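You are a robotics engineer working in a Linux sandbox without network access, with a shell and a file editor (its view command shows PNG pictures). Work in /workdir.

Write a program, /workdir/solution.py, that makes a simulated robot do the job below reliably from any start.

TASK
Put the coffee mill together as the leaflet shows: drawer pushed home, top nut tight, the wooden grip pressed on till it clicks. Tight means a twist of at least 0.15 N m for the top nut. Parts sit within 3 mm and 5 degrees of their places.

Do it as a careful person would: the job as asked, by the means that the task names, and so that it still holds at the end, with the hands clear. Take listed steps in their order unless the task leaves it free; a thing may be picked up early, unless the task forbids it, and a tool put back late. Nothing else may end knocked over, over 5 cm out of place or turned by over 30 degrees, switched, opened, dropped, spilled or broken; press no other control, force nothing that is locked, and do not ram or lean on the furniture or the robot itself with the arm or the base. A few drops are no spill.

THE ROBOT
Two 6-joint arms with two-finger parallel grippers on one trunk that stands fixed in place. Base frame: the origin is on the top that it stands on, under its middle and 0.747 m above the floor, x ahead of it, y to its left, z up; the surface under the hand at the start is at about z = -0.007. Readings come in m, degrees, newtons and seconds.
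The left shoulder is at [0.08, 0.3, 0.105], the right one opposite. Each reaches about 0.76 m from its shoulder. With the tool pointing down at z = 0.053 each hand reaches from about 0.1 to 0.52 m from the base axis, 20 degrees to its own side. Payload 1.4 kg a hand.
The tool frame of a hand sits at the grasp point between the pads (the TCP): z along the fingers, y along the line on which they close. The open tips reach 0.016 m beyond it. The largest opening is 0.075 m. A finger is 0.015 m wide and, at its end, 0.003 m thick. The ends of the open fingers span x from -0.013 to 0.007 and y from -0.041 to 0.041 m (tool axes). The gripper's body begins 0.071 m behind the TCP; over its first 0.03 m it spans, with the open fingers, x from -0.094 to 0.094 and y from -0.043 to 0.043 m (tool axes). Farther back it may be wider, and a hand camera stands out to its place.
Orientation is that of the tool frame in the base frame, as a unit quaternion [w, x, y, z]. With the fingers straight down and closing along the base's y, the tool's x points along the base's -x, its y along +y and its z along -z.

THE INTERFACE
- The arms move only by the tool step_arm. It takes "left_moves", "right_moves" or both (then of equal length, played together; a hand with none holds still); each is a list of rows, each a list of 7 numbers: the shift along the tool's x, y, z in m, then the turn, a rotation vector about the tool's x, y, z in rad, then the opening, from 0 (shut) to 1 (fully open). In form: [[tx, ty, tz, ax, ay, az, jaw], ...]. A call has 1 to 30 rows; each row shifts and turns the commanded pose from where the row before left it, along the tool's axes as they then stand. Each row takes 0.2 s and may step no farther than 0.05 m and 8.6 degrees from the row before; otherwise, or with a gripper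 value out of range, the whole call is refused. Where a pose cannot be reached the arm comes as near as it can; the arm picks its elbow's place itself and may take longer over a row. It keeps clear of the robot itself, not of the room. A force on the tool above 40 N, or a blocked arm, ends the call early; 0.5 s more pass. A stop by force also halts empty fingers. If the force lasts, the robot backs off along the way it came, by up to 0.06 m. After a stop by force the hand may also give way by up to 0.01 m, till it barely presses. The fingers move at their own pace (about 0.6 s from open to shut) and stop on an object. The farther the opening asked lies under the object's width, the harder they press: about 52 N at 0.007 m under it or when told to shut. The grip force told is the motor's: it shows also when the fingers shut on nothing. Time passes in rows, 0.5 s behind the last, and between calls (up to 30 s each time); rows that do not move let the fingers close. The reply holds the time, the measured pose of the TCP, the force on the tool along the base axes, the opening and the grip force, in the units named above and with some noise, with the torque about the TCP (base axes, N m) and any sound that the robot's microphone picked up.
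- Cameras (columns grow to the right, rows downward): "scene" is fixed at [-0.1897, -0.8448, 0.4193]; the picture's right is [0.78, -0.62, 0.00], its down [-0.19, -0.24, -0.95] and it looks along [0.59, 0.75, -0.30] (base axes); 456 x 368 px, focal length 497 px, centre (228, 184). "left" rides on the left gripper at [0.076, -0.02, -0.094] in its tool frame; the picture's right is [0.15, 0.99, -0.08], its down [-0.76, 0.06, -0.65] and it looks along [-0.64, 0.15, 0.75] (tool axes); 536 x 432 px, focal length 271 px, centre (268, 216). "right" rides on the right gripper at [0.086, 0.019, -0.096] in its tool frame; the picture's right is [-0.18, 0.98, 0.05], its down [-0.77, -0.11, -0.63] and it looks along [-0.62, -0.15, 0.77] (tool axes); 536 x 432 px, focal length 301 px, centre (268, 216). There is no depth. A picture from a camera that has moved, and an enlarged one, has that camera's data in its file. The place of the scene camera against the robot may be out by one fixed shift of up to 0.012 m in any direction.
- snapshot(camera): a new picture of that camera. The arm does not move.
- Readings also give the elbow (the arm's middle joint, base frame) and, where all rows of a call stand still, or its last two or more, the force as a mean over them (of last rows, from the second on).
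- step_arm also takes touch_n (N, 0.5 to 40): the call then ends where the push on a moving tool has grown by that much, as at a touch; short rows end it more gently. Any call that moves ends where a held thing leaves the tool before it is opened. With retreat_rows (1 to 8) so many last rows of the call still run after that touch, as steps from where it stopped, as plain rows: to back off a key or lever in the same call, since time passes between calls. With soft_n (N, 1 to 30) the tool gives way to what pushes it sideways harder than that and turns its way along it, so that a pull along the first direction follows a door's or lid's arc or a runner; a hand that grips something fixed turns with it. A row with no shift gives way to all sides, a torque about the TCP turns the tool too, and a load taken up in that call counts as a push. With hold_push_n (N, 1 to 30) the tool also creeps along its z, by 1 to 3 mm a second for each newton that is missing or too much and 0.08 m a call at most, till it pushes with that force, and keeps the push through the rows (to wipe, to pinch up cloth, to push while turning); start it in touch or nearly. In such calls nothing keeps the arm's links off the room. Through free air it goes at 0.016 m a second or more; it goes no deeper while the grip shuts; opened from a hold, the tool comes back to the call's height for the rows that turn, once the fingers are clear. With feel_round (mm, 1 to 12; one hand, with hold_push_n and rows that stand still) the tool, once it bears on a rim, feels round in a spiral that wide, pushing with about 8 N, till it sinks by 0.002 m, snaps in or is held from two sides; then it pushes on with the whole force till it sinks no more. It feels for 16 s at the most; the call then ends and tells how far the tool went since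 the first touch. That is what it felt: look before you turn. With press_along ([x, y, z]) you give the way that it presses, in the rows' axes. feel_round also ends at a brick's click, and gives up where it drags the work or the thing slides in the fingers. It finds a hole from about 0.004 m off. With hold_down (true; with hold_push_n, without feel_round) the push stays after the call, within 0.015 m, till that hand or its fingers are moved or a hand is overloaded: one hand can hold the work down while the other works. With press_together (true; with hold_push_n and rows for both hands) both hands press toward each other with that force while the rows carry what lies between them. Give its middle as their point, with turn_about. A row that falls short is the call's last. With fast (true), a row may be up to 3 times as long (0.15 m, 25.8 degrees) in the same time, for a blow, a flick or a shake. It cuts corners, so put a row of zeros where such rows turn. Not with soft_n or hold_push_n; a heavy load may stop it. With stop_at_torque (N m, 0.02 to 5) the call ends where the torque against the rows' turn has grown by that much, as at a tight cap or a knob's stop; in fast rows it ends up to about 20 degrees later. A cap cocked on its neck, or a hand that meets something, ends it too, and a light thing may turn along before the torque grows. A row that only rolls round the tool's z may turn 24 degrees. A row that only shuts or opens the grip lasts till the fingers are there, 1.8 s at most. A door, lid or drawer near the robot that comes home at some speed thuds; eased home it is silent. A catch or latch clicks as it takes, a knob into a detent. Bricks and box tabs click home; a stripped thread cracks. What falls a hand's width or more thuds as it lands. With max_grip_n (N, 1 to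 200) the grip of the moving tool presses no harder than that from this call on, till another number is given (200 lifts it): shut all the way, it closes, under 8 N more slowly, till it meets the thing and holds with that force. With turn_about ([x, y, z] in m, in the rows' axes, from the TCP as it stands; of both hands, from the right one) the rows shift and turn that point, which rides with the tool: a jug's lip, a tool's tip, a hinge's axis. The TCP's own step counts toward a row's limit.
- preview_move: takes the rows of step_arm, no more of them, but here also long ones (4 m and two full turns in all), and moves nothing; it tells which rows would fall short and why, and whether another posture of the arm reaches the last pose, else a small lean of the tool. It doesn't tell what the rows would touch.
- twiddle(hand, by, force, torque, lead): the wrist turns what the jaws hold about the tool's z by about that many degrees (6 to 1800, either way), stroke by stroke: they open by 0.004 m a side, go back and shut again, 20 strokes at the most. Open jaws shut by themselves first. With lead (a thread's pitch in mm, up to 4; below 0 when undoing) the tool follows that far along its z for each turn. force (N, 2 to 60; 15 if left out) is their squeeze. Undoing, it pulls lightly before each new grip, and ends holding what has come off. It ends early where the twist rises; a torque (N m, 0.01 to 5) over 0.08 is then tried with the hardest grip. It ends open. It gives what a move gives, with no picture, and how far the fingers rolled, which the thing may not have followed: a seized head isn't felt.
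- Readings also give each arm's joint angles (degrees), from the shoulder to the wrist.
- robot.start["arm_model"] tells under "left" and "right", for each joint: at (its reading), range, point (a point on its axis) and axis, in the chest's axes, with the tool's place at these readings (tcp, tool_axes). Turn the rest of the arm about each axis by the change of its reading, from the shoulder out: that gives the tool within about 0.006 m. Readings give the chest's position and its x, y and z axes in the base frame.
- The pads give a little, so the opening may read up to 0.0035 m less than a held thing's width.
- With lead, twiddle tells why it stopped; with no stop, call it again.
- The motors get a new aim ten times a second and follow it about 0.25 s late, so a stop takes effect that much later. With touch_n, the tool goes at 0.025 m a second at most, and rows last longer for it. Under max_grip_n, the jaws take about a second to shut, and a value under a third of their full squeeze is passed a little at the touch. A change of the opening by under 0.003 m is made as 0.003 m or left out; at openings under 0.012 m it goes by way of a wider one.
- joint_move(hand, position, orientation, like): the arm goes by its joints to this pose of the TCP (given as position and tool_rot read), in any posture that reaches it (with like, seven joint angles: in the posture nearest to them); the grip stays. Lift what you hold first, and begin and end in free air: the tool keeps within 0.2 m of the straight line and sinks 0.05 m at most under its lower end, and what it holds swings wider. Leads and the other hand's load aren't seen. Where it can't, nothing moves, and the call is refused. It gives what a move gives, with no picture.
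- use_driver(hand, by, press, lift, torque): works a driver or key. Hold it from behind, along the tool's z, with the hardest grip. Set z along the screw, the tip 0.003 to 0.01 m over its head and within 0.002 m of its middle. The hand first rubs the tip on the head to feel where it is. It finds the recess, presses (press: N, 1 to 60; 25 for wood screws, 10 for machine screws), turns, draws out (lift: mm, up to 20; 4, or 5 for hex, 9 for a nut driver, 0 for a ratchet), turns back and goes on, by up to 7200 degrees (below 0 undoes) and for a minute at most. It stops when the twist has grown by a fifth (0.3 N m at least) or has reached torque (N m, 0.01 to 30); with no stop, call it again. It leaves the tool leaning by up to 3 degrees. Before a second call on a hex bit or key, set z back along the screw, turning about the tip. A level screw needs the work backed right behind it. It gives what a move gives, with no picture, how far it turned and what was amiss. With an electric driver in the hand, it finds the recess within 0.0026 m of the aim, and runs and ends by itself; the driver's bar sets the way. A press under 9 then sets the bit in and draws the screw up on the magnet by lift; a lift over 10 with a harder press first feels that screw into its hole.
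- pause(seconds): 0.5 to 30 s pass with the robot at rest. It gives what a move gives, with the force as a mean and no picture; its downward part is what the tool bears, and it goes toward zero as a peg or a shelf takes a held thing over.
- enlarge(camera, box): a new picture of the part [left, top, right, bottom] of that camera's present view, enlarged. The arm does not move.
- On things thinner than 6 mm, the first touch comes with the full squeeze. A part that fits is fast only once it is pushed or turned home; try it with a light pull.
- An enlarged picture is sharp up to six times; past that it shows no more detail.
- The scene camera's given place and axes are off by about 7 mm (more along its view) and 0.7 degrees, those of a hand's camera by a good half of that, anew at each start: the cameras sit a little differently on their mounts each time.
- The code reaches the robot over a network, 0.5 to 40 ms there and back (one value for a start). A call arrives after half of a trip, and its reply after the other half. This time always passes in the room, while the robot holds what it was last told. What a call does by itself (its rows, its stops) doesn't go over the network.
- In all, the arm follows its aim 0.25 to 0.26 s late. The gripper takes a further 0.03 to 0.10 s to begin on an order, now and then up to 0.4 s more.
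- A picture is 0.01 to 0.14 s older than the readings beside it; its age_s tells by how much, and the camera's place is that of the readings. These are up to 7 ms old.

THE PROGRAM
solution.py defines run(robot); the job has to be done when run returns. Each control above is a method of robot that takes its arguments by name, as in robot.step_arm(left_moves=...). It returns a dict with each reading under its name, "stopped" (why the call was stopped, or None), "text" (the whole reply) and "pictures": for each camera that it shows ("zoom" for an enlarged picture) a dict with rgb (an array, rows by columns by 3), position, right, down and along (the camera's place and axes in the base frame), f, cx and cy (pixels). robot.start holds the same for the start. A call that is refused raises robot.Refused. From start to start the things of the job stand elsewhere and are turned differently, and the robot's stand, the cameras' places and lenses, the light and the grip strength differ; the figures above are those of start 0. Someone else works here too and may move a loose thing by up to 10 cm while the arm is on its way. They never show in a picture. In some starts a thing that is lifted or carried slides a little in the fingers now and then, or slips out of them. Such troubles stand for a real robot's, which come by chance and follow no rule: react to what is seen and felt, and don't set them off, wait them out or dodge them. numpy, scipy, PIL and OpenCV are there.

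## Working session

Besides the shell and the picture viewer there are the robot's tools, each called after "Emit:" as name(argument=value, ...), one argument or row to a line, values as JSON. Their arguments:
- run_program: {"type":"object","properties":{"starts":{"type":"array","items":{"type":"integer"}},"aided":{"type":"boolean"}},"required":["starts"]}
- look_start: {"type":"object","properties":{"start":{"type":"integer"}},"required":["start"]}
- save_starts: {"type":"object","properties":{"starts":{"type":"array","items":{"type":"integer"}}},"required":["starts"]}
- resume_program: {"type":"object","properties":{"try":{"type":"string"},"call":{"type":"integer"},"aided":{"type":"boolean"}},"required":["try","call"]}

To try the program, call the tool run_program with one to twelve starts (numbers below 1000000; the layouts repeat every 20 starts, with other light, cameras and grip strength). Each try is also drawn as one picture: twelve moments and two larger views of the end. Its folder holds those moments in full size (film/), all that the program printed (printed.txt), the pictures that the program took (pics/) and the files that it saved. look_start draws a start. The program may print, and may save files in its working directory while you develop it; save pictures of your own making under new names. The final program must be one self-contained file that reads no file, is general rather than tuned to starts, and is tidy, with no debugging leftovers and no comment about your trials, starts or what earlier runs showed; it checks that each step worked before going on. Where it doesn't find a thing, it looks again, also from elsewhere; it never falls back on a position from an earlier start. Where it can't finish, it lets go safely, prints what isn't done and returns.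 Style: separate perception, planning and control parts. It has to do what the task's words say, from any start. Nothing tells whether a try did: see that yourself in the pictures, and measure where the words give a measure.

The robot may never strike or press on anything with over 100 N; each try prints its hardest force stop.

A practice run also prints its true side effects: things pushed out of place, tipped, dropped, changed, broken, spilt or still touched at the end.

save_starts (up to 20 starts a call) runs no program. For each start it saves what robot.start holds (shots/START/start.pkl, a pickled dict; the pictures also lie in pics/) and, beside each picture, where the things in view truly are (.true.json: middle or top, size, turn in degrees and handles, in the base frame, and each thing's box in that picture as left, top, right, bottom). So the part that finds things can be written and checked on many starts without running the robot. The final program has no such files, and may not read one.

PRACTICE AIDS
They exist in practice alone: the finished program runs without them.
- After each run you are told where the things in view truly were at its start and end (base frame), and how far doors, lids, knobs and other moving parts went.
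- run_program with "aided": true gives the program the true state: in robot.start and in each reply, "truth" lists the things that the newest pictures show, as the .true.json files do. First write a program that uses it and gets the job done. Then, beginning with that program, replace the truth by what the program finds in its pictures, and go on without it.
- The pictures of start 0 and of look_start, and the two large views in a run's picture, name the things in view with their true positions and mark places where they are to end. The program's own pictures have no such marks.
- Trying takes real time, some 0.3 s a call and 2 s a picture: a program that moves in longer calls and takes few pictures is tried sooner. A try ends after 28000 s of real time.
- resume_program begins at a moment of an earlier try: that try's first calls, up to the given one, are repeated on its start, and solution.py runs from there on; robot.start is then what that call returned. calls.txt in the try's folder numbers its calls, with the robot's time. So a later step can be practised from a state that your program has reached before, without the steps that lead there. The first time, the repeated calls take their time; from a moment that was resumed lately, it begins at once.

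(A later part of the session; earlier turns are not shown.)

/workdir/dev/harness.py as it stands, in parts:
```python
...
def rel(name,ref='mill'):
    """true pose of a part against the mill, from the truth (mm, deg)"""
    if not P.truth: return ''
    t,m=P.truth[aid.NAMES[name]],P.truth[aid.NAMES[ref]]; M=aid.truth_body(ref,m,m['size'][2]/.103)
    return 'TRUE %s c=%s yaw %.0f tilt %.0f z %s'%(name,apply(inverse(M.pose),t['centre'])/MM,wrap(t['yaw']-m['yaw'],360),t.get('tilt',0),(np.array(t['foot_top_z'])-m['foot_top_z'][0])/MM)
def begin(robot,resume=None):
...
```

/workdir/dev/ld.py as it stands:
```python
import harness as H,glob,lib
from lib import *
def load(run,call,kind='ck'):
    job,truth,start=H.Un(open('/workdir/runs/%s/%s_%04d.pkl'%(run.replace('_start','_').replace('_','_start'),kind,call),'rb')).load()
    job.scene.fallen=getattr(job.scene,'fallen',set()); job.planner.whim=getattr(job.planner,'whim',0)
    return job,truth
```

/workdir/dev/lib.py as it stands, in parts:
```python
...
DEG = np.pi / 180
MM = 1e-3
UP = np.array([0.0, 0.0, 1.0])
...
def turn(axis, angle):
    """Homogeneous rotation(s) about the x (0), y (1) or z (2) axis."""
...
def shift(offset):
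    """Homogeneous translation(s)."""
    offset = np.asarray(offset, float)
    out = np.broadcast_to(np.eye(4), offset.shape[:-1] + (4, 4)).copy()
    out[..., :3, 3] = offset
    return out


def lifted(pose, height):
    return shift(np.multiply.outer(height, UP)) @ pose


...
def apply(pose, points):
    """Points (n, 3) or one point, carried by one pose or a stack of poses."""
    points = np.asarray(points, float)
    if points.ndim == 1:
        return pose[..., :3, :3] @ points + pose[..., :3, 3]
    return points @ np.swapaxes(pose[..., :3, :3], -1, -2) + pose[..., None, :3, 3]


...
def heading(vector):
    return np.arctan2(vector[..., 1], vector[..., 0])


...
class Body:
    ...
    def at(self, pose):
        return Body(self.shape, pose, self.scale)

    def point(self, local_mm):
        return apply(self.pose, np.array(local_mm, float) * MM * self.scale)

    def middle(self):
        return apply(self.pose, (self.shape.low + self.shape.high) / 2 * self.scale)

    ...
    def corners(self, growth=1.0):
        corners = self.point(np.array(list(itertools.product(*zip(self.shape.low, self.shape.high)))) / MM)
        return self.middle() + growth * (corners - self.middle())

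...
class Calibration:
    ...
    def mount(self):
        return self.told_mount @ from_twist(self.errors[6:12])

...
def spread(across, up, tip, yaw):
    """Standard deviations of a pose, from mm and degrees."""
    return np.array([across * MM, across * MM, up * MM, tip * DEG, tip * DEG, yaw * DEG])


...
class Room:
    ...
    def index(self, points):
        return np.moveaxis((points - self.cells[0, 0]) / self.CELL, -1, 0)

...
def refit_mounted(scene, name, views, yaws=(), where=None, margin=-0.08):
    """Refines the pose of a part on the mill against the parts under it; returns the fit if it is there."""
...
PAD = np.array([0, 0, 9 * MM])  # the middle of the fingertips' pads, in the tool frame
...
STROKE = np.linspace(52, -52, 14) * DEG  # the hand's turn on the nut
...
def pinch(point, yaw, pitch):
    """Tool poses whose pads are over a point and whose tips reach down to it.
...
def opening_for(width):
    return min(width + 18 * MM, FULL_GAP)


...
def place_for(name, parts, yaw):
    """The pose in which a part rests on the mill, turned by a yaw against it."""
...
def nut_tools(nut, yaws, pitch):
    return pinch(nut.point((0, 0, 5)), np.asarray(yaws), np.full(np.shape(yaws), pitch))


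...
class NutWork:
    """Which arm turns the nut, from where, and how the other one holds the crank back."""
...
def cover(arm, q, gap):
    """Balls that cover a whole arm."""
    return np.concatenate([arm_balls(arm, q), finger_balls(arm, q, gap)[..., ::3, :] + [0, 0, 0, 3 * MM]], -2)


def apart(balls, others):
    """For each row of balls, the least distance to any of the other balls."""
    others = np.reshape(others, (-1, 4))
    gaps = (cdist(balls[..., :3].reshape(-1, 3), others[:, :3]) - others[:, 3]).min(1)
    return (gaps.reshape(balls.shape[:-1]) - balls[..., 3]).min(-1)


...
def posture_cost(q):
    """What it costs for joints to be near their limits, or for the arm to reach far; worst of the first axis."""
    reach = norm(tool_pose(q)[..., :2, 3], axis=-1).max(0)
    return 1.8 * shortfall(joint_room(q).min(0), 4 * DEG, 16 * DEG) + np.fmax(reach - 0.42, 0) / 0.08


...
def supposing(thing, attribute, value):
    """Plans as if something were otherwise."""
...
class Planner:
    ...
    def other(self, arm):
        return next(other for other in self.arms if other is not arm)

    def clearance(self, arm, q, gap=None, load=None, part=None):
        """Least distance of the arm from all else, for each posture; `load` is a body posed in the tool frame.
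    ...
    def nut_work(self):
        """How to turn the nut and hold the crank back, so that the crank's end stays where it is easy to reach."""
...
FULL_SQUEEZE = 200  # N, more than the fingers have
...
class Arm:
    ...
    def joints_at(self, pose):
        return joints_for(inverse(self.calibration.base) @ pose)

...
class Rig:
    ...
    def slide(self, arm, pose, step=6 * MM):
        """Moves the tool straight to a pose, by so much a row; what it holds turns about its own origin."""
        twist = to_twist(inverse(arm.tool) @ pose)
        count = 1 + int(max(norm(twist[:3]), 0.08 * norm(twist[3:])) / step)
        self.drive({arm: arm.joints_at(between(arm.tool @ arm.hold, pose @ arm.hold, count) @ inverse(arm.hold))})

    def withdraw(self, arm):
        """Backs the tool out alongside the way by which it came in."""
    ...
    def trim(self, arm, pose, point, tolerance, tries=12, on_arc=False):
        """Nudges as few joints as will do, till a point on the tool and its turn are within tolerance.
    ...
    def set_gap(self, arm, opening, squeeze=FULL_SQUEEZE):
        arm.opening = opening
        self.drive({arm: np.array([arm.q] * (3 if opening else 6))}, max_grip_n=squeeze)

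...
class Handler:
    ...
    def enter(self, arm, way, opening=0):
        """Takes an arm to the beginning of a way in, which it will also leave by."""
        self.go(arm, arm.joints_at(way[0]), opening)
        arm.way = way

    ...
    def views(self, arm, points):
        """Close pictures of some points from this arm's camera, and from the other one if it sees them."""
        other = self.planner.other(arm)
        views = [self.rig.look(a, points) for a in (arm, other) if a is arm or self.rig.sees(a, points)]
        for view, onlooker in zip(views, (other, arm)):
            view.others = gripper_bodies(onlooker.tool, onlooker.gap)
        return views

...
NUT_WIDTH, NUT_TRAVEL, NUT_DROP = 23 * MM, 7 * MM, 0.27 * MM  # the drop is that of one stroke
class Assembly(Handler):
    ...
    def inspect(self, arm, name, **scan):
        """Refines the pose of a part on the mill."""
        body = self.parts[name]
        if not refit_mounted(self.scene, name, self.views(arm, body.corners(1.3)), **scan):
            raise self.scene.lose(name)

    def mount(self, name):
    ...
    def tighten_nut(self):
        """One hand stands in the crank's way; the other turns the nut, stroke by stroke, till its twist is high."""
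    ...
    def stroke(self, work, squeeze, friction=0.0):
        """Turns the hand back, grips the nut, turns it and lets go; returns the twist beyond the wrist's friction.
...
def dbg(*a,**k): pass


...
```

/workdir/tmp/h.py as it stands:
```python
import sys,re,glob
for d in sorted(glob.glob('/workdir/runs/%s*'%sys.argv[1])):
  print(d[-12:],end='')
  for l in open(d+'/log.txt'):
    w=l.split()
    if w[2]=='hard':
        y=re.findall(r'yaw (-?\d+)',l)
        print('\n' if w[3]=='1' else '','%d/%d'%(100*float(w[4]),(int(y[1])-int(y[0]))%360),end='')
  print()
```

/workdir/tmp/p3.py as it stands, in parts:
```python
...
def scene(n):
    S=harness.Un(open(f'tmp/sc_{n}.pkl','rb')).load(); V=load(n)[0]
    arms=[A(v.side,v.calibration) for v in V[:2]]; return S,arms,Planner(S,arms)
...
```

```bash
cd /workdir && grep MARK runs/046_start119/log.txt runs/046_start124/log.txt | cut -c1-120; cat > solution.py <<'EOF'
import sys; sys.path.insert(0,'/workdir/dev')
from t import *
def run(robot):
    P,job=H.begin(robot,('046_start124',758))
    lib.TIGHT,lib.TIGHT_ENOUGH=0.8,0.45
    try: job.tighten_nut()
    except Trouble as e: print(e)
EOF
cat src/48_grasps.py
```

```text
runs/046_start119/log.txt:72 69s MARK put the drawer in
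runs/046_start119/log.txt:193 262s MARK push the drawer home
runs/046_start119/log.txt:211 289s MARK put the shaft on
runs/046_start119/log.txt:265 343s MARK put the ring on
runs/046_start119/log.txt:312 399s MARK put the hopper on
runs/046_start119/log.txt:365 455s MARK put the lid on
runs/046_start119/log.txt:417 520s MARK put the collar on
runs/046_start119/log.txt:452 566s MARK put the crank on
runs/046_start119/log.txt:503 624s MARK put the nut on
runs/046_start119/log.txt:539 666s MARK tighten the nut
runs/046_start119/log.txt:782 1117s MARK put the grip on
runs/046_start119/log.txt:825 1199s MARK put the grip on
runs/046_start119/log.txt:865 1246s MARK press the grip till it clicks
runs/046_start119/log.txt:878 1266s MARK check that the drawer is home
runs/046_start124/log.txt:72 70s MARK put the drawer in
runs/046_start124/log.txt:177 223s MARK push the drawer home
runs/046_start124/log.txt:196 255s MARK put the shaft on
runs/046_start124/log.txt:237 298s MARK put the ring on
runs/046_start124/log.txt:274 342s MARK put the hopper on
runs/046_start124/log.txt:324 403s MARK put the lid on
runs/046_start124/log.txt:383 466s MARK put the collar on
runs/046_start124/log.txt:424 516s MARK put the crank on
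runs/046_start124/log.txt:475 578s MARK put the nut on
runs/046_start124/log.txt:519 624s MARK tighten the nut
runs/046_start124/log.txt:758 1097s MARK put the grip on
runs/046_start124/log.txt:768 1146s MARK put the grip on
runs/046_start124/log.txt:812 1209s MARK press the grip till it clicks
runs/046_start124/log.txt:826 1230s MARK check that the drawer is home
# ---------------------------------------------------------------------------
# Planning: grasps and places
# ---------------------------------------------------------------------------

PAD = np.array([0, 0, 9 * MM])  # the middle of the fingertips' pads, in the tool frame
PITCHES, BOTH_WAYS = np.arange(-30, 36, 5) * DEG, np.array([0, np.pi])
SEATED = {  # how high (mm) each part rests once it is put on; the nut and the grip have farther to go from there
    "shaft": 59, "ring": 89.8, "hopper": 89.6, "lid": 145, "collar": 167, "crank": 178, "nut": 195.4, "grip": 186.7}
WEIGHTS = {"mill": 6.0, "drawer": 0.5, "shaft": 1.0, "ring": 1.0, "hopper": 1.5, "lid": 1.0, "crank": 0.6}  # N
SEAT_TOP, SHAFT_LENGTH, CRANK_RADIUS = 103, 140, 80.2  # mm
POST_RADIUS = 66 * MM  # how near to the shaft the fingers come that keep the crank from turning
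STROKE = np.linspace(52, -52, 14) * DEG  # the hand's turn on the nut
DRAWER_HOME, DRAWER_GRASP, DRAWER_LENGTH = np.array([0, -53, 12]), np.array([0, 10, 18]), 96.8  # mm
OVER_SHAFT = SEATED["shaft"] + SHAFT_LENGTH + 10
GIRTHS = {  # how far down (mm) to take a round part, and how wide it is there
    "ring": ((0, 0, 14), 41.2), "lid": ((0, 0, 12), 22.8), "collar": ((0, 0, 2), 28), "nut": ((0, 0, 5), 23.4),
    "grip": ((0, 0, 14), 26)}
WAISTS = {  # the same for a part that has tipped over
    "grip": ((0, 0, 22), 26), "shaft": ((0, 0, 80), 9.6), "nut": ((0, 0, 11), 23.4), "collar": ((0, 0, 7), 28),
    "ring": ((0, 0, 20), 41.2)}

# The narrow places on a part's way down: a height on the part, and the point (mm) of another part that it has to pass.
SHAFT_TIP = "shaft", (0, 0, SHAFT_LENGTH)
GATES = {
    "shaft": (0, "mill", (0, 0, 68)), "ring": (0, "mill", (0, 0, SEAT_TOP)), "hopper": (39, *SHAFT_TIP),
    "lid": (3, *SHAFT_TIP), "collar": (0, *SHAFT_TIP), "crank": (0, *SHAFT_TIP), "nut": (0, *SHAFT_TIP),
    "grip": (0, "crank", (CRANK_RADIUS, 0, 27.5))}


def pinch(point, yaw, pitch):
    """Tool poses whose pads are over a point and whose tips reach down to it.

    The camera side faces `yaw`, and a positive pitch lowers it.
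    """
    below_pad = np.maximum(6.5 * np.sin(pitch), -10 * np.sin(pitch)) * MM + 7 * MM * np.cos(pitch)
    return lifted(shift(point) @ turn(2, yaw) @ turn(1, pitch) @ turn(0, np.pi), below_pad) @ shift(-PAD)


@dataclass
class Grasps:
    """Ways to take a part: tool poses in the part's frame, and what each one costs."""
    tools: np.ndarray
    costs: np.ndarray
    width: float


def pinches(body, point, width, yaws=ALL_ROUND, pitches=PITCHES, best=10 * DEG):
    yaw, pitch = (a.ravel() for a in np.meshgrid(yaws, pitches))
    return Grasps(pinch(np.array(point) * MM * body.scale, yaw, pitch), np.abs(pitch - best) / (30 * DEG),
                  width * MM * body.scale)


def pinches_from_above(body, point, width, yaws, best):
    """Grasps with the pads on a point of a body, whichever way up it lies; the yaws are those against the table."""
    level = pinches(body, (0, 0, 0), width, yaws, best=best)
    level.tools[:, :3, 3] += np.maximum(body.point(point) - apply(level.tools, PAD), [-np.inf, -np.inf, 0.5 * MM])
    return replace(level, tools=inverse(body.pose) @ level.tools)


def grasps_for(name, body):
    if name in WAISTS and lean(body.pose) > 40 * DEG:
        yaws = heading(body.pose[:3, 2]) + BOTH_WAYS if lying(body) else ALL_ROUND
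        return pinches_from_above(body, *WAISTS[name], yaws, -25 * DEG)
    if name == "mill":
        return pinches(body, (0, 0, 92), 58.6, ALL_ROUND[np.abs(np.cos(ALL_ROUND)) > 0.4], best=0)
    if name == "drawer":
        return pinches(body, DRAWER_GRASP, 56.8, [-np.pi / 2], np.arange(20, 46, 5) * DEG, best=35 * DEG)
    if name == "shaft":
        return pinches(body, (0, 0, 92), 9.6, pitches=np.arange(-30, 61, 10) * DEG, best=30 * DEG)
    if name == "hopper":
        rim = pinches(body, (0, 41.7, 48), 2, BOTH_WAYS, np.arange(30, 61, 5) * DEG, best=35 * DEG)
        return Grasps((turn(2, ALL_ROUND)[:, None] @ rim.tools).reshape(-1, 4, 4), np.tile(rim.costs, len(ALL_ROUND)),
                      rim.width)
    if name == "crank":
        return pinches(body, (0, 0, 2), 18.8, np.array([-30, 30, 150, 210]) * DEG, best=20 * DEG)
    return pinches(body, *GIRTHS[name], best=20 * DEG)


def spare_grasps(name, body):
    """More ways to take a part, which will do for moving it on the table."""
    pitches, along = np.arange(-50, 51, 5) * DEG, heading(body.pose[:3, 2])
    if name == "drawer":
        return [pinches(body, (0, y, 14), 56.8, BOTH_WAYS + np.pi / 2, pitches) for y in (12, 45, 80)] + [
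            pinches(body, (0, 94.4, 14), 4.7, BOTH_WAYS)]
    if name == "crank":
        return [pinches(body, (45, 0, 1.5), 11, BOTH_WAYS, pitches),
                pinches(body, (CRANK_RADIUS, 0, 11), 5.8, ALL_ROUND[np.abs(np.sin(ALL_ROUND)) > 0.6], pitches)]
    if name == "hopper" and lying(body):
        return [pinches_from_above(body, (0, 0, 10), 67.4, along + BOTH_WAYS, 0)]
    if name in WAISTS and lying(body):
        return [pinches_from_above(body, *WAISTS[name], along + np.array([-25, 25, 155, 205]) * DEG, 0)]
    return [pinches(body, *GIRTHS[name], np.arange(0, 360, 7.5) * DEG, pitches)] if name in GIRTHS else []


def opening_for(width):
    return min(width + 18 * MM, FULL_GAP)


def hover_height(body, tool):
    """How far above a grasp the fingers are well clear of the part, and a part on the mill has come off."""
    off = ((SEAT_TOP + 14 if body.shape is SHAPES["shaft"] else OVER_SHAFT) * MM - body.pose[2, 3]) * (body.pose[2, 3] > 0.05)
    return np.maximum(body.skin()[:, 2].max() + 24 * MM - apply(tool, PAD)[..., 2], max(off, 30 * MM))


def stacked(mill, heights, yaws=ALL_ROUND):
    """Poses on the mill's axis: for each yaw, one at each of the heights (mm)."""
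    return mill.pose @ turn(2, yaws)[:, None] @ lifted(np.eye(4), np.array(heights) * MM * mill.scale)


def drawer_pose(mill, out, up=0.0):
    """The drawer's pose when it is pulled out and raised by so much (mm)."""
    out, up = np.broadcast_arrays(out, up)
    return mill.pose @ shift((DRAWER_HOME + np.stack([0 * out, -out, up], -1)) * MM * mill.scale)


def drawer_out(mill, pose):
    """How far (mm) a drawer at this pose is pulled out."""
    return DRAWER_HOME[1] - (inverse(mill.pose) @ pose)[1, 3] / (MM * mill.scale)


def place_for(name, parts, yaw):
    """The pose in which a part rests on the mill, turned by a yaw against it."""
    if name == "drawer":
        return drawer_pose(parts["mill"], np.clip(drawer_out(parts["mill"], parts[name].pose), 0, 85))
    pose = stacked(parts["mill"], [SEATED[name]], np.array([yaw]))[0, 0]
    if name == "grip":
        pose[:2, 3] = parts["crank"].point((CRANK_RADIUS, 0, 8))[:2]
    return pose


def seats_for(name, parts):
    """The poses, on the mill or in the holder, that a part may have dropped into from where it was last seen."""
    body, seats = parts[name], []
    if name in (*SEATED, "drawer"):
        seats.append(place_for(name, parts, yaw_on(parts["mill"], body.pose)))
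    if name == "shaft":
        seats.append(lifted(parts["holder"].pose, SHAFT_IN_HOLDER))
    return [seat for seat in seats if norm((seat - body.pose)[:2, 3]) < 0.03]


def gate_for(name, parts, yaw):
    """The pose in which a part comes to the narrow place that it has to pass."""
    mouth, target, point = GATES[name]
    pose = parts["mill"].pose @ turn(2, yaw)
    pose[:3, 3] = parts[target].point(point)
    return pose @ shift([0, 0, -mouth * MM * parts[name].scale])


def misplacement(name, parts):
    """How far a part is beside its place and above it, and how far it leans."""
    pose = inverse(place_for(name, parts, 0)) @ parts[name].pose
    return norm(pose[:2, 3]), pose[2, 3], lean(pose)


def in_place(name, parts):
    """Whether a part rests where it should. The crank droops, and the nut may rock, till the nut is down."""
    beside, above, tilt = misplacement(name, parts)
    if name == "drawer":
        return bool(beside < 5 * MM and above < 4 * MM and tilt < 17 * DEG)
    loose = name in ("crank", "nut")
    return bool(beside < 4 * MM and -(10 if name == "nut" else 3) * MM < above < (2.3 + loose) * MM and tilt < (5 + 4 * loose) * DEG)


def lane_tools(mill, up):
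    """The hand behind the drawer, when that is right out and when it is home."""
    return drawer_pose(mill, [112, 0], up) @ pinch(DRAWER_GRASP * MM, -np.pi / 2, 35 * DEG)


def ways_for(name, parts):
    """The ways by which a part can come to its place on the mill."""
    mill = parts["mill"]
    if name == "drawer":
        return drawer_pose(mill, [[112, 112, 28]], [45, 1.5, 1.5])
    if name == "shaft":
        return stacked(mill, [SEAT_TOP + 14, SEATED[name]], np.arange(6) * 60 * DEG)
    if name == "ring":
        ways = np.repeat(stacked(mill, [OVER_SHAFT + 8, 170, 140, 110, SEATED[name]], np.array([0, np.pi])), 2, 0)
        for way, base in zip(ways, itertools.cycle(ARM_BASES.values())):
            tilt = from_twist(np.r_[0, 0, 0, 25 * DEG * unit(np.cross(mill.pose[:3, 3] - base[:3, 3], UP))])
            for pose in way[:2]:
                middle = apply(pose, [0, 0, 7 * MM])
                pose[:] = about(middle, tilt) @ pose
        return ways
    if name == "crank":
        yaws = wrap(yaw_on(mill, parts["shaft"].pose) + np.arange(6) * 60 * DEG)
        return stacked(mill, [OVER_SHAFT, SEATED[name]], yaws)
    if name == "grip":
        yaw = yaw_on(mill, parts["crank"].pose)
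        pin = mill.at(mill.pose @ turn(2, yaw) @ shift([CRANK_RADIUS * MM * mill.scale, 0, 0]))
        return stacked(pin, [SEATED["crank"] + 37, SEATED[name]])
    return stacked(mill, [OVER_SHAFT, SEATED[name]])


def pushers():
    """Tool poses, in the drawer's frame, in which nearly shut fingertips touch its knob."""
    yaw, pitch = (a.ravel() for a in np.meshgrid(np.array([-20, 0, 20]) * DEG, np.array([35, 45, 55]) * DEG))
    tools = (shift(np.array([0, -17.4, 10]) * MM) @ turn(2, yaw - np.pi / 2) @ turn(1, pitch) @ turn(0, np.pi)
             @ shift([3 * MM, 0, -TIP]))
    return Grasps(tools, (np.abs(yaw) + np.abs(pitch - 45 * DEG)) / (15 * DEG), 6 * MM)


def nut_tools(nut, yaws, pitch):
    return pinch(nut.point((0, 0, 5)), np.asarray(yaws), np.full(np.shape(yaws), pitch))


def post_tools(mill, azimuth):
    """Shut fingers that point at the shaft: first outside the crank's circle, then in its way."""
    points = [mill.point((0, 0, 172)) + apply(turn(2, azimuth), [radius * mill.scale, 0, 0]) for radius in (0.11, POST_RADIUS)]
    return pinch(np.array(points), azimuth - 5 * DEG, 75 * DEG)


def clamps(crank):
    """Level tool poses, in the crank's frame, in which the open fingers lie over the grip and under the crank's end."""
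    yaw, roll = (a.ravel() for a in np.meshgrid(ALL_ROUND, [np.pi / 2, -np.pi / 2]))
    middle = np.array([CRANK_RADIUS, 0, 21.7]) * MM * crank.scale
    return Grasps(shift(middle) @ turn(2, yaw) @ turn(1, np.pi / 2) @ turn(2, roll) @ shift(-PAD), 0 * yaw, FULL_GAP)


@dataclass
class Transfer:
    """Which arm takes a part, how, and through which poses the part comes to its place."""
    arm: object
    grasp: np.ndarray
    width: float
    stations: np.ndarray
    cost: float


@dataclass
class NutWork:
    """Which arm turns the nut, from where, and how the other one holds the crank back."""
    arm: object
    way: np.ndarray
    yaw: float
    pitch: float
    post: np.ndarray
    azimuth: float
    cost: float
```

Emit:
resume_program(
  try="046_start124",
  call=758,
  aided=true,
)

```text
start 124: the program ran to its end; ended at 1463 s after 195 calls; force stops 0; side effects: none; picture: runs/047_start124/film.png
truly, at the start (base frame, m): mill body middle [0.225, -0.097, 0.044], turned 3.0 degrees; mill drawer middle [0.262, 0.084, 0.009], turned -67.0 degrees; burr shaft middle [0.418, -0.194, 0.068], turned -130.0 degrees; ring burr middle [0.281, -0.294, 0.002], turned -36.0 degrees; copper hopper middle [0.389, 0.242, 0.022], turned 164.0 degrees; hopper lid middle [0.424, 0.004, 0.003], turned -70.0 degrees; thrust collar middle [0.408, -0.27, -0.003], turned -62.0 degrees; crank middle [0.464, -0.414, 0.006], turned 3.0 degrees; top nut middle [0.341, -0.266, 0.001], turned 165.0 degrees; crank grip middle [0.337, -0.183, 0.004], turned -108.0 degrees; tube cap middle [0.485, 0.323, 0.0], turned -87.0 degrees; burr holder middle [0.418, -0.194, 0.004], turned -82.0 degrees; tube cap middle [0.415, 0.401, 0.0], turned -107.0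 degrees; tube cap middle [0.549, 0.326, 0.0], turned -119.0 degrees; tube cap middle [0.395, 0.463, 0.0], turned -110.0 degrees; tube cap middle [0.498, 0.462, 0.0], turned -118.0 degrees
truly, at the end (base frame, m): mill body middle [0.268, -0.032, 0.044], turned -58.0 degrees; copper hopper middle [0.268, -0.031, 0.113], turned 133.0 degrees; hopper lid middle [0.268, -0.031, 0.149], turned -86.0 degrees; thrust collar middle [0.269, -0.031, 0.166], turned 1.0 degrees; crank middle [0.247, 0.004, 0.185], turned 123.0 degrees; top nut middle [0.269, -0.03, 0.192], turned -67.0 degrees; crank grip middle [0.343, -0.185, 0.004], turned -44.0 degrees; burr holder middle [0.42, -0.195, 0.004], turned -82.0 degrees; leaflet middle [0.631, -0.082, 0.134], turned -96.0 degrees
the fingers missed the nut
```

```bash
cd /workdir && python3 tmp/h.py 047; grep -E "TEXT|stroke" runs/047_start124/log.txt | cut -c1-200; grep " hard " runs/047_start124/log.txt | awk '{print $4,$5,$6,$7,$0}' | sed -E 's/^([^ ]+ [^ ]+ [^ ]+ [^ ]+) .*TRUE nut (c=[^]]*\]) yaw ([-0-9]+).*TRUE crank.* yaw ([-0-9]+) tilt ([0-9]+).*/\1 \2 \3 \4 \5/' | head -50
```

```text
047_start124
 0/89 0/89 4/89 0/89 4/89 8/88 7/88 5/88 2/88 0/88 4/88 4/88 4/88
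 2/88 7/88 0/88 4/87 6/88 5/88 3/88 8/88 4/88 6/88 26/88 42/90 41/98
 37/98 42/103 47/106 60/111 60/114 56/117 47/118 45/118 56/119 73/124 56/126 38/128 39/129
 32/131 31/131 38/134 52/138 63/143 60/147 47/148 44/149 57/150 80/155 46/158 46/159 47/160
 24/160 32/161 45/162 62/167 62/169 37/170 47/171 56/171
 4/172 2/172 -3/172 8/172 5/172 2/172 2/172 4/172 7/172 2/172 1/172 1/172 1/172
 28/173 65/173 51/172 51/173 65/173 47/173 46/173
 1/173 -1/172 2/172 3/172 1/172 4/172 21/172 42/173 75/175 36/175 34/174 54/175 68/175
 34/177 60/181 61/186 43/188 31/187 43/189 77/190 57/190 39/190 48/190
792 1191s stroke 1 0.08 [ 2.9 -6.3  0.2] TRUE nut c=[ -0.9   1.5 200. ] yaw -29 tilt 1 z [191. 209.] 0.06
814 1222s stroke 2 0.42 [ 3.  -6.3  1.5] TRUE nut c=[  0.5   1.8 200. ] yaw -123 tilt 1 z [191. 209.] 0.06
835 1274s stroke 3 0.73 [ 3.1 -6.2  2.4] TRUE nut c=[  1.2  -0.9 200. ] yaw -155 tilt 1 z [191. 209.] 0.06
854 1306s stroke 4 0.80 [ 2.5 -6.   2.9] TRUE nut c=[  0.7  -1.8 200. ] yaw 177 tilt 1 z [191. 210.] 0.06
866 1328s TEXT stopped in row 6 (left hand): the held thing left the tool; the commanded pose is now the measured one
870 1331s stroke 5 0.62 [ 2.7 -6.1  3.3] TRUE nut c=[  1.    2.7 200. ] yaw -83 tilt 1 z [190. 210.] 0.06
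891 1364s stroke 6 0.08 [ 1.5 -6.   2. ] TRUE nut c=[ -1.2   2.8 200. ] yaw 164 tilt 1 z [191. 210.] 0.06
903 1386s TEXT stopped in row 5 (left hand): the held thing left the tool; the commanded pose is now the measured one
907 1389s stroke 7 0.65 [ 2.6 -6.   3.5] TRUE nut c=[  2.9   3.9 200. ] yaw -128 tilt 2 z [191. 210.] 0.06
927 1421s stroke 8 0.75 [ 1.1 -6.1  4.8] TRUE nut c=[ -0.6  -2.1 200. ] yaw 161 tilt 0 z [191. 209.] 0.06
941 1448s TEXT stopped in row 6 (left hand): the held thing left the tool; the commanded pose is now the measured one
945 1450s stroke 9 0.77 [ 5.1 -7.   2.7] TRUE nut c=[  1.1   2.7 200. ] yaw -21 tilt 1 z [191. 209.] 0.06
1 0.00 -0.06 22.80 c=[ -1.9  -0.3 200. ] 67 156 1
2 0.00 0.00 22.80 c=[ -1.4   0.6 200. ] 59 148 1
3 0.04 0.07 22.80 c=[ -2.2   1.1 200. ] 51 140 1
4 0.00 -0.01 22.80 c=[ -1.4   0.6 200. ] 43 132 1
5 0.04 0.01 22.80 c=[ -1.4   0.6 200. ] 35 124 1
6 0.08 0.02 22.80 c=[ -1.4   0.6 200. ] 27 115 1
7 0.07 0.02 22.80 c=[ -0.9   1.5 200. ] 19 107 1
8 0.05 0.03 22.80 c=[ -1.7   2.  200. ] 11 99 1
9 0.02 0.00 22.80 c=[ -1.7   2.  200. ] 3 91 1
10 0.00 0.04 22.80 c=[ -0.9   1.5 200. ] -5 83 1
11 0.04 0.07 22.80 c=[ -0.4   2.3 200. ] -13 75 1
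12 0.04 0.04 22.80 c=[ -0.9   1.5 200. ] -21 67 1
13 0.04 -0.07 22.80 c=[ -0.9   1.5 200. ] -29 59 1
1 0.02 -0.04 23.00 c=[  0.   1. 200.] -37 51 0
2 0.07 0.09 23.00 c=[  1.4   1.3 200. ] -45 43 1
3 0.00 0.06 22.80 c=[  0.9   0.5 200. ] -53 35 1
4 0.04 -0.05 22.80 c=[  1.4   1.3 200. ] -60 27 1
5 0.06 0.03 22.80 c=[  0.9   0.5 200. ] -69 19 1
6 0.05 0.02 22.80 c=[  0.9   0.5 200. ] -77 11 1
7 0.03 -0.07 22.80 c=[  0.9   0.5 200. ] -85 3 0
8 0.08 -0.02 22.80 c=[  0.9   0.5 200. ] -93 -5 0
9 0.04 0.05 22.80 c=[  0.4  -0.4 200. ] -101 -13 0
10 0.06 -0.08 22.80 c=[  0.4  -0.4 200. ] -109 -21 0
11 0.26 -0.09 22.80 c=[  0.5   1.8 200. ] -114 -26 1
12 0.42 -0.03 22.40 c=[  0.5   1.8 200. ] -116 -26 1
13 0.41 -0.02 22.40 c=[  0.5   1.8 200. ] -123 -25 1
1 0.37 -0.11 23.00 c=[  0.1   3.2 200. ] -129 -31 1
2 0.42 -0.02 22.40 c=[  0.5   1.8 200. ] -127 -24 1
3 0.47 -0.03 22.40 c=[  1.    2.7 200. ] -133 -27 1
4 0.60 -0.03 22.40 c=[  1.    2.7 200. ] -138 -27 1
5 0.60 -0.06 22.60 c=[  1.    2.7 200. ] -142 -28 1
6 0.56 -0.01 23.00 c=[  1.9   2.2 200. ] -142 -25 1
7 0.47 -0.06 23.00 c=[  2.2   0.8 200. ] -143 -25 1
8 0.45 -0.08 22.40 c=[  2.2   0.8 200. ] -143 -25 1
9 0.57 -0.11 22.40 c=[  1.9   2.2 200. ] -147 -28 1
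10 0.73 -0.05 22.60 c=[  1.9   2.2 200. ] -151 -27 1
11 0.57 0.13 23.00 c=[  1.2  -0.9 200. ] -148 -22 1
12 0.38 0.01 22.30 c=[  1.6  -2.3 200. ] -149 -21 1
13 0.39 -0.09 22.30 c=[  1.2  -0.9 200. ] -154 -25 1
1 0.32 -0.01 23.00 c=[  1.    2.7 200. ] -160 -29 1
2 0.31 0.00 22.40 c=[  1.9   2.2 200. ] -156 -25 1
3 0.38 -0.07 22.40 c=[  1.    2.7 200. ] -162 -28 1
4 0.52 -0.06 22.40 c=[  1.    2.7 200. ] -166 -28 1
5 0.63 -0.02 22.80 c=[  1.9   2.2 200. ] -170 -27 1
6 0.60 0.00 23.00 c=[  2.7   1.7 200. ] -172 -25 1
7 0.47 -0.07 22.80 c=[  2.2   0.8 200. ] -173 -25 1
8 0.44 -0.07 22.30 c=[  2.2   0.8 200. ] -173 -24 1
9 0.58 -0.06 22.30 c=[  1.9   2.2 200. ] -177 -27 1
10 0.80 -0.04 22.40 c=[  1.9   2.2 200. ] 179 -26 1
11 0.46 0.14 21.90 c=[  0.6  -4.  200. ] -175 -17 2
```

```bash
cd /workdir && cat > solution.py <<'EOF'
import sys; sys.path.insert(0,'/workdir/dev')
from t import *
def post_tools(mill, azimuth):
    c=JOB.parts['shaft'].point((0,0,82))
    points = [c + apply(turn(2, azimuth), [radius, 0, 0]) for radius in (0.05, -0.004)]
    return pinch(np.array(points), azimuth, 75 * DEG)
def run(robot):
    global JOB
    P,job=H.begin(robot,('046_start124',274)); JOB=job
    rig=job.rig; nut=job.parts['nut']
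    try: job.mount('nut')
    except Trouble as e: print(e); job.scene.stack.append(nut)
    for a in job.arms: rig.withdraw(a)
    lib.post_tools=post_tools; lib.POST_RADIUS=10
    with supposing(job.scene,'parts',{**job.parts,'shaft':job.parts['shaft'].at(shift(-UP))}):
        work=job.planner.nut_work()
    arm, helper = work.arm, job.planner.other(work.arm)
    job.enter(helper, work.post, .035)
    job.inspect(helper,'shaft'); work.post=post_tools(None,work.azimuth)
    rig.slide(helper, work.post[1]); rig.trim(helper,work.post[1],apply(work.post[1],PAD),spread(1,2,2,2)); rig.set_gap(helper,0)
    print('gap',helper.gap)
    job.enter(arm, work.way, opening_for(NUT_WIDTH))
    job.inspect(arm, "nut")
    rig.slide(arm, nut_tools(nut, work.yaw, work.pitch))
    H.aid.NAMES['crank']='burr shaft'
    friction=job.stroke(work,0)
    for k in range(34):
        tw=job.stroke(work, FULL_SQUEEZE if k>17 else 15, friction)
        if tw<.26: nut.pose = lifted(nut.pose, -NUT_DROP)
        if k%2: refit_mounted(job.scene, "nut", job.views(arm, nut.corners(1.6)))
        dbg('stroke',k,tw,rel('nut'),rel('crank'))
        if tw>.5: break
EOF
```

```text
(no output)
```

Emit:
resume_program(
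  try="046_start124",
  call=274,
  aided=true,
)

```text
start 124: the program crashed; ended at 392 s after 45 calls; force stops 0; side effects: none; picture: runs/048_start124/film.png
truly, at the start (base frame, m): mill body middle [0.225, -0.097, 0.044], turned 3.0 degrees; mill drawer middle [0.262, 0.084, 0.009], turned -67.0 degrees; burr shaft middle [0.418, -0.194, 0.068], turned -130.0 degrees; ring burr middle [0.281, -0.294, 0.002], turned -36.0 degrees; copper hopper middle [0.389, 0.242, 0.022], turned 164.0 degrees; hopper lid middle [0.424, 0.004, 0.003], turned -70.0 degrees; thrust collar middle [0.408, -0.27, -0.003], turned -62.0 degrees; crank middle [0.464, -0.414, 0.006], turned 3.0 degrees; top nut middle [0.341, -0.266, 0.001], turned 165.0 degrees; crank grip middle [0.337, -0.183, 0.004], turned -108.0 degrees; tube cap middle [0.485, 0.323, 0.0], turned -87.0 degrees; burr holder middle [0.418, -0.194, 0.004], turned -82.0 degrees; tube cap middle [0.415, 0.401, 0.0], turned -107.0 degrees; tube cap middle [0.549, 0.326, 0.0], turned -119.0 degrees; tube cap middle [0.395, 0.463, 0.0], turned -110.0 degrees; tube cap middle [0.498, 0.462, 0.0], turned -118.0 degrees
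truly, at the end (base frame, m): mill body middle [0.27, -0.033, 0.044], turned -60.0 degrees; mill drawer middle [0.258, -0.04, 0.021], turned -60.0 degrees; burr shaft middle [0.269, -0.034, 0.122], turned -17.0 degrees; ring burr middle [0.269, -0.033, 0.093], turned -60.0 degrees; copper hopper middle [0.389, 0.242, 0.022], turned 164.0 degrees; hopper lid middle [0.424, 0.004, 0.003], turned -70.0 degrees; thrust collar middle [0.408, -0.27, -0.003], turned -62.0 degrees; crank middle [0.464, -0.414, 0.006], turned 3.0 degrees; top nut middle [0.269, -0.034, 0.198], turned 121.0 degrees; burr holder middle [0.42, -0.195, 0.004], turned -82.0 degrees; tube cap middle [0.305, 0.366, 0.0], turned -141.0 degrees; leaflet middle [0.631, -0.082, 0.134], turned -96.0 degrees; tube cap middle [0.485, 0.323, 0.0], turned -87.0 degrees; tube cap middle [0.415, 0.401, 0.0], turned -107.0 degrees; tube cap middle [0.3, 0.457, 0.0], turned -121.0 degrees
Traceback (most recent call last):
  File "solution.py", line 17, in run
    arm, helper = work.arm, job.planner.other(work.arm)
                  ^^^^^^^^
AttributeError: 'NoneType' object has no attribute 'arm'
```

```bash
cd /workdir && cat > tmp/e2.py <<'EOF'
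from ld import *
import lib
from lib import *
job,tr=load('046_start124',274)
nut=job.parts['nut']; nut.pose=place_for('nut',job.parts,0); job.scene.stack.append(nut)
pl=job.planner
for h in (82,95,105):
 for pitch in (60,75):
  c=job.parts['shaft'].point((0,0,h))
  with supposing(job.scene,'parts',{**job.parts,'shaft':job.parts['shaft'].at(shift(-UP))}):
    for arm in job.arms:
        helper=pl.other(arm); yaw=heading(arm.shoulder-nut.middle())
        q=arm.joints_at(nut_tools(nut,yaw+STROKE,30*DEG)); sw=cover(arm,q,.042)
        for d in (-20,0,20):
            az=heading(helper.shoulder-nut.middle())+d*DEG
            post=pinch(np.array([c + apply(turn(2, az), [r, 0, 0]) for r in (0.05, -0.004)]),az,pitch*DEG)
            pq=helper.joints_at(post)
            if np.isfinite(pq).all(): print(h,pitch,arm.side,d,'%.1f %.1f %.0f %.0f'%(posture_cost(q),posture_cost(pq),apart(cover(helper,pq,0),sw).min()/MM,pl.clearance(helper,pq,0,part=job.parts['crank']).min()/MM))
EOF
./py tmp/e2.py
```

```text
82 60 left -20 1.5 0.0 -39 -4
82 60 left 0 1.5 0.0 -38 -4
82 60 left 20 1.5 0.0 -30 -4
82 60 right -20 1.1 0.0 -30 -4
82 60 right 0 1.1 0.0 -38 -4
82 60 right 20 1.1 0.0 -39 -4
82 75 left -20 1.5 0.0 -15 7
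82 75 left 0 1.5 0.1 -14 7
82 75 left 20 1.5 0.0 -13 7
82 75 right -20 1.1 0.0 -13 7
82 75 right 0 1.1 0.0 -14 7
82 75 right 20 1.1 0.0 -15 7
95 60 left -20 1.5 0.0 -42 1
95 60 left 0 1.5 0.0 -42 1
95 60 left 20 1.5 0.0 -42 1
95 60 right -20 1.1 0.0 -42 1
95 60 right 0 1.1 0.0 -42 1
95 60 right 20 1.1 0.0 -42 1
95 75 left -20 1.5 0.0 -27 4
95 75 left 0 1.5 0.0 -26 4
95 75 left 20 1.5 0.0 -25 4
95 75 right -20 1.1 0.0 -25 4
95 75 right 0 1.1 0.0 -26 4
95 75 right 20 1.1 0.0 -27 4
105 60 left -20 1.5 0.0 -42 -3
105 60 left 0 1.5 0.0 -42 -3
105 60 left 20 1.5 0.0 -42 -3
105 60 right -20 1.1 0.0 -42 -3
105 60 right 0 1.1 0.0 -42 -3
105 60 right 20 1.1 0.0 -42 -3
105 75 left -20 1.5 0.0 -36 -0
105 75 left 0 1.5 0.0 -35 -1
105 75 left 20 1.5 0.0 -33 -1
105 75 right -20 1.1 0.0 -33 -1
105 75 right 0 1.1 0.0 -35 -0
105 75 right 20 1.1 0.0 -36 -0
```

```bash
cd /workdir && sed -i 's/for h in (82,95,105)/for h in (60,66,72,78)/; s/for pitch in (60,75)/for pitch in (75,82,90)/; s/for d in (-20,0,20)/for d in (0,)/' tmp/e2.py && ./py tmp/e2.py | grep right
```

```text
60 75 right 0 1.1 0.0 -9 15
60 82 right 0 1.1 1.0 4 14
60 90 right 0 1.1 inf 20 -2
66 75 right 0 1.1 0.0 -14 14
66 82 right 0 1.1 0.8 -0 19
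66 90 right 0 1.1 inf 16 1
72 75 right 0 1.1 0.0 -17 13
72 82 right 0 1.1 0.7 -4 20
72 90 right 0 1.1 1.7 12 4
78 75 right 0 1.1 0.0 -17 10
78 82 right 0 1.1 0.5 -6 16
78 90 right 0 1.1 1.6 9 8
```

```bash
cd /workdir && python3 - <<'EOF'
s=open('solution.py').read()
s=s.replace("(0,0,82)","(0,0,70)").replace("75 * DEG","87 * DEG")
a=s.index("    with supposing"); b=s.index("    arm, helper = work.arm")
s=s[:a]+"""    arm,helper=job.arms[::-1]; yaw=heading(arm.shoulder-nut.middle()); az=heading(helper.shoulder-nut.middle())
    work=NutWork(arm,lifted(nut_tools(nut, yaw, 30*DEG), np.array([28 * MM, 0])),yaw,30*DEG,post_tools(None,az),az,0)
"""+s[b:]
open('solution.py','w').write(s)
EOF
```

```text
(no output)
```

Emit:
resume_program(
  try="046_start124",
  call=274,
  aided=true,
)

```text
start 124: the program ran to its end; ended at 1151 s after 475 calls; force stops 0; side effects: cm shaft is still touched; picture: runs/049_start124/film.png
truly, at the start (base frame, m): mill body middle [0.225, -0.097, 0.044], turned 3.0 degrees; mill drawer middle [0.262, 0.084, 0.009], turned -67.0 degrees; burr shaft middle [0.418, -0.194, 0.068], turned -130.0 degrees; ring burr middle [0.281, -0.294, 0.002], turned -36.0 degrees; copper hopper middle [0.389, 0.242, 0.022], turned 164.0 degrees; hopper lid middle [0.424, 0.004, 0.003], turned -70.0 degrees; thrust collar middle [0.408, -0.27, -0.003], turned -62.0 degrees; crank middle [0.464, -0.414, 0.006], turned 3.0 degrees; top nut middle [0.341, -0.266, 0.001], turned 165.0 degrees; crank grip middle [0.337, -0.183, 0.004], turned -108.0 degrees; tube cap middle [0.485, 0.323, 0.0], turned -87.0 degrees; burr holder middle [0.418, -0.194, 0.004], turned -82.0 degrees; tube cap middle [0.415, 0.401, 0.0],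 turned -107.0 degrees; tube cap middle [0.549, 0.326, 0.0], turned -119.0 degrees; tube cap middle [0.395, 0.463, 0.0], turned -110.0 degrees; tube cap middle [0.498, 0.462, 0.0], turned -118.0 degrees
truly, at the end (base frame, m): mill body middle [0.27, -0.033, 0.044], turned -60.0 degrees; mill drawer middle [0.258, -0.04, 0.021], turned -60.0 degrees; burr shaft middle [0.268, -0.034, 0.122], turned 51.0 degrees; ring burr middle [0.268, -0.034, 0.093], turned -60.0 degrees; copper hopper middle [0.389, 0.242, 0.022], turned 164.0 degrees; hopper lid middle [0.424, 0.004, 0.003], turned -70.0 degrees; thrust collar middle [0.408, -0.27, -0.003], turned -62.0 degrees; crank middle [0.464, -0.414, 0.006], turned 3.0 degrees; top nut middle [0.268, -0.033, 0.192], turned -135.0 degrees; crank grip middle [0.343, -0.185, 0.004], turned -44.0 degrees; burr holder middle [0.42, -0.195, 0.004], turned -82.0 degrees; leaflet middle [0.631, -0.082, 0.134], turned -96.0 degrees; tube cap middle [0.305, 0.366, 0.0], turned -141.0 degrees; tube cap middle [0.485, 0.323, 0.0], turned -87.0 degrees
the nut doesn't sit right
gap 0.0087
```

```bash
cd /workdir && python3 tmp/h.py 049; grep -E "TEXT|stroke" runs/049_start124/log.txt | sed -E 's/TRUE//g; s/ +/ /g' | cut -c1-170
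```

```text
049_start124
 3/288 2/296 3/304 3/312 6/320 1/328 5/336 6/343 6/351 4/359 5/7 1/15 4/23
 5/30 2/39 1/46 -1/55 8/63 4/71 -1/78 6/87 3/94 3/102 4/110 4/119 6/127
 1/135 3/143 4/151 6/158 11/166 16/173 18/178 25/183 23/187 16/187 20/187 17/187 16/187
 18/186 19/186 16/186 26/187 21/187 18/187 22/186 20/186 18/186 25/187 16/187 16/187 17/187
 19/187 21/187 20/186 15/187 16/187 25/187 16/187 22/186 20/187 19/187 22/187 20/187 18/187
 22/187 22/186 16/186 21/187 20/187 16/187 24/187 21/186 15/186 23/187 21/187 20/187 23/187
 18/187 16/186 24/186 17/186 20/187 22/187 19/187 23/187 23/187 16/186 23/187 17/187 15/187
 17/187 24/186 19/187 22/187 22/187 19/187 24/187 15/186 17/186 21/186 17/187 18/187 20/187
 14/186 21/187 22/186 18/187 20/186 24/187 11/186 22/187 21/187 13/187 18/186 22/187 16/187
 21/187 18/186 15/187 23/187 17/187 19/187 27/186 17/187 19/187 20/186 11/186 18/186 19/187
 14/187 21/187 18/187 10/186 21/187 20/187 13/187 22/186 20/187 12/187 20/187 18/187 18/187
 28/186 20/186 20/186 26/187 16/186 22/187 24/186 14/186 18/187 22/187 14/187 21/187 17/187
 20/186 22/187 22/187 14/187 25/186 17/187 18/187 24/187 17/186 19/187 25/186 17/187 17/186
 22/186 14/186 19/187 25/186 18/187 21/186 18/186 18/186 22/187 16/186 15/186 22/187 18/187
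 12/187 22/186 17/187 20/186 28/187 16/187 20/186 22/186 17/187 19/186 18/187 17/187 19/187
 17/186 14/187 21/187 19/186 19/187 24/186 26/186 20/186 24/187 18/187 16/187 16/187 13/186
337 429s stroke 0 0.06 nut c=[ 1.2 -0.9 205. ] yaw 77 tilt 1 z [196. 215.] crank c=[ 0.4 -0.4 130. ] yaw 43 tilt 1 z [ 59. 201.]
344 442s stroke 1 0.05 nut c=[ 1.2 -0.9 205. ] yaw -27 tilt 1 z [196. 214.] crank c=[ 0.4 -0.4 130. ] yaw 43 tilt 1 z [ 59. 201.]
350 454s stroke 2 0.02 nut c=[ 1.7 -0. 205. ] yaw -131 tilt 0 z [195. 214.] crank c=[ 0.4 -0.4 130. ] yaw 42 tilt 0 z [ 59. 201.]
357 466s stroke 3 0.04 nut c=[ 1.2 -0.9 205. ] yaw 125 tilt 0 z [195. 214.] crank c=[ 0.4 -0.4 130. ] yaw 42 tilt 0 z [ 59. 201.]
363 479s stroke 4 0.03 nut c=[ 1.2 -0.9 204. ] yaw 20 tilt 0 z [195. 214.] crank c=[ 0.4 -0.4 130. ] yaw 41 tilt 0 z [ 59. 201.]
370 491s stroke 5 0.02 nut c=[ 1.2 -0.9 204. ] yaw -83 tilt 1 z [195. 213.] crank c=[ 0.4 -0.4 130. ] yaw 41 tilt 1 z [ 59. 201.]
376 504s stroke 6 0.02 nut c=[ 1.7 -0. 204. ] yaw 173 tilt 0 z [194. 213.] crank c=[ 0.4 -0.4 130. ] yaw 41 tilt 0 z [ 59. 201.]
384 518s stroke 7 0.02 nut c=[ 1.2 -0.9 203. ] yaw 73 tilt 1 z [194. 213.] crank c=[ 0.4 -0.4 130. ] yaw 41 tilt 1 z [ 59. 201.]
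390 530s stroke 8 0.03 nut c=[ 0.9 0.5 203. ] yaw -30 tilt 0 z [194. 212.] crank c=[ 0.9 0.5 130. ] yaw 41 tilt 0 z [ 59. 201.]
397 543s stroke 9 0.05 nut c=[ 1.2 -0.9 203. ] yaw -134 tilt 1 z [194. 212.] crank c=[ 0.4 -0.4 130. ] yaw 40 tilt 1 z [ 59. 201.]
403 555s stroke 10 0.04 nut c=[ 1.2 -0.9 203. ] yaw 122 tilt 0 z [193. 212.] crank c=[ 0.4 -0.4 130. ] yaw 40 tilt 0 z [ 59. 201.]
410 568s stroke 11 0.03 nut c=[ 1.7 -0. 202. ] yaw 18 tilt 0 z [193. 212.] crank c=[ 0.4 -0.4 130. ] yaw 40 tilt 0 z [ 59. 201.]
416 580s stroke 12 0.01 nut c=[ 1.2 -0.9 202. ] yaw -84 tilt 1 z [193. 211.] crank c=[ 0.4 -0.4 130. ] yaw 40 tilt 1 z [ 59. 201.]
424 594s stroke 13 0.01 nut c=[ 1.7 -0. 202. ] yaw 172 tilt 0 z [192. 211.] crank c=[ 0.4 -0.4 130. ] yaw 40 tilt 0 z [ 59. 201.]
430 606s stroke 14 0.05 nut c=[ 1.2 -0.9 201. ] yaw 69 tilt 0 z [192. 211.] crank c=[ 0.4 -0.4 130. ] yaw 40 tilt 0 z [ 59. 201.]
437 619s stroke 15 0.03 nut c=[ 1.2 -0.9 201. ] yaw -35 tilt 0 z [192. 210.] crank c=[ 0.4 -0.4 130. ] yaw 40 tilt 0 z [ 59. 201.]
445 633s stroke 16 0.02 nut c=[ 1.2 -0.9 201. ] yaw -137 tilt 0 z [192. 210.] crank c=[ 0.4 -0.4 130. ] yaw 40 tilt 0 z [ 59. 201.]
452 646s stroke 17 0.04 nut c=[ 0.9 0.5 201. ] yaw 120 tilt 0 z [191. 210.] crank c=[ 0.4 -0.4 130. ] yaw 40 tilt 0 z [ 59. 201.]
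470 677s stroke 18 0.06 nut c=[ 0.9 0.5 200. ] yaw 16 tilt 0 z [191. 210.] crank c=[ 0.9 0.5 130. ] yaw 39 tilt 0 z [ 59. 201.]
489 709s stroke 19 0.08 nut c=[ 1.7 -0. 200. ] yaw -88 tilt 0 z [191. 209.] crank c=[ 0.4 -0.4 130. ] yaw 39 tilt 0 z [ 59. 201.]
507 740s stroke 20 0.25 nut c=[ 0.4 -0.4 200. ] yaw 169 tilt 0 z [191. 209.] crank c=[ 0.4 -0.4 130. ] yaw -4 tilt 0 z [ 59. 201.]
526 772s stroke 21 0.26 nut c=[ -1. -0.8 200. ] yaw 69 tilt 0 z [191. 209.] crank c=[ 0.4 -0.4 130. ] yaw -105 tilt 0 z [ 59. 201.]
544 803s stroke 22 0.25 nut c=[ -1. -0.8 200. ] yaw -34 tilt 0 z [191. 209.] crank c=[ -0.5 0.1 130. ] yaw 153 tilt 0 z [ 59. 201.]
563 835s stroke 23 0.24 nut c=[ -1. -0.8 200. ] yaw -135 tilt 0 z [191. 209.] crank c=[ -0.5 0.1 130. ] yaw 52 tilt 0 z [ 59. 201.]
581 866s stroke 24 0.24 nut c=[ -1. -0.8 200. ] yaw 123 tilt 0 z [191. 209.] crank c=[ 0.4 -0.4 130. ] yaw -50 tilt 0 z [ 59. 201.]
601 899s stroke 25 0.24 nut c=[ -1. -0.8 200. ] yaw 21 tilt 1 z [191. 209.] crank c=[ -0.5 0.1 130. ] yaw -152 tilt 1 z [ 59. 201.]
619 930s stroke 26 0.24 nut c=[ -1. -0.8 200. ] yaw -79 tilt 1 z [191. 209.] crank c=[ -0.1 -1.3 130. ] yaw 108 tilt 1 z [ 59. 201.]
638 962s stroke 27 0.27 nut c=[ -1.9 -0.3 200. ] yaw 179 tilt 1 z [191. 209.] crank c=[ -0.5 0.1 130. ] yaw 5 tilt 1 z [ 59. 201.]
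656 994s stroke 28 0.22 nut c=[ -1. -0.8 200. ] yaw 76 tilt 0 z [191. 209.] crank c=[ -1. -0.8 130. ] yaw -97 tilt 0 z [ 59. 201.]
675 1025s stroke 29 0.28 nut c=[ -1. -0.8 200. ] yaw -26 tilt 1 z [191. 209.] crank c=[ -1. -0.8 130. ] yaw 161 tilt 1 z [ 59. 201.]
693 1056s stroke 30 0.25 nut c=[ -1.9 -0.3 200. ] yaw -129 tilt 1 z [191. 209.] crank c=[ -1. -0.8 130. ] yaw 57 tilt 1 z [ 59. 201.]
712 1088s stroke 31 0.25 nut c=[ -1. -0.8 200. ] yaw 129 tilt 1 z [191. 209.] crank c=[ -0.1 -1.3 130. ] yaw -44 tilt 1 z [ 59. 201.]
730 1120s stroke 32 0.28 nut c=[ -1. -0.8 200. ] yaw 26 tilt 1 z [191. 209.] crank c=[ -1. -0.8 130. ] yaw -147 tilt 1 z [ 59. 201.]
749 1151s stroke 33 0.26 nut c=[ -1. -0.8 200. ] yaw -75 tilt 0 z [191. 209.] crank c=[ -0.1 -1.3 130. ] yaw 111 tilt 0 z [ 59. 201.]
```

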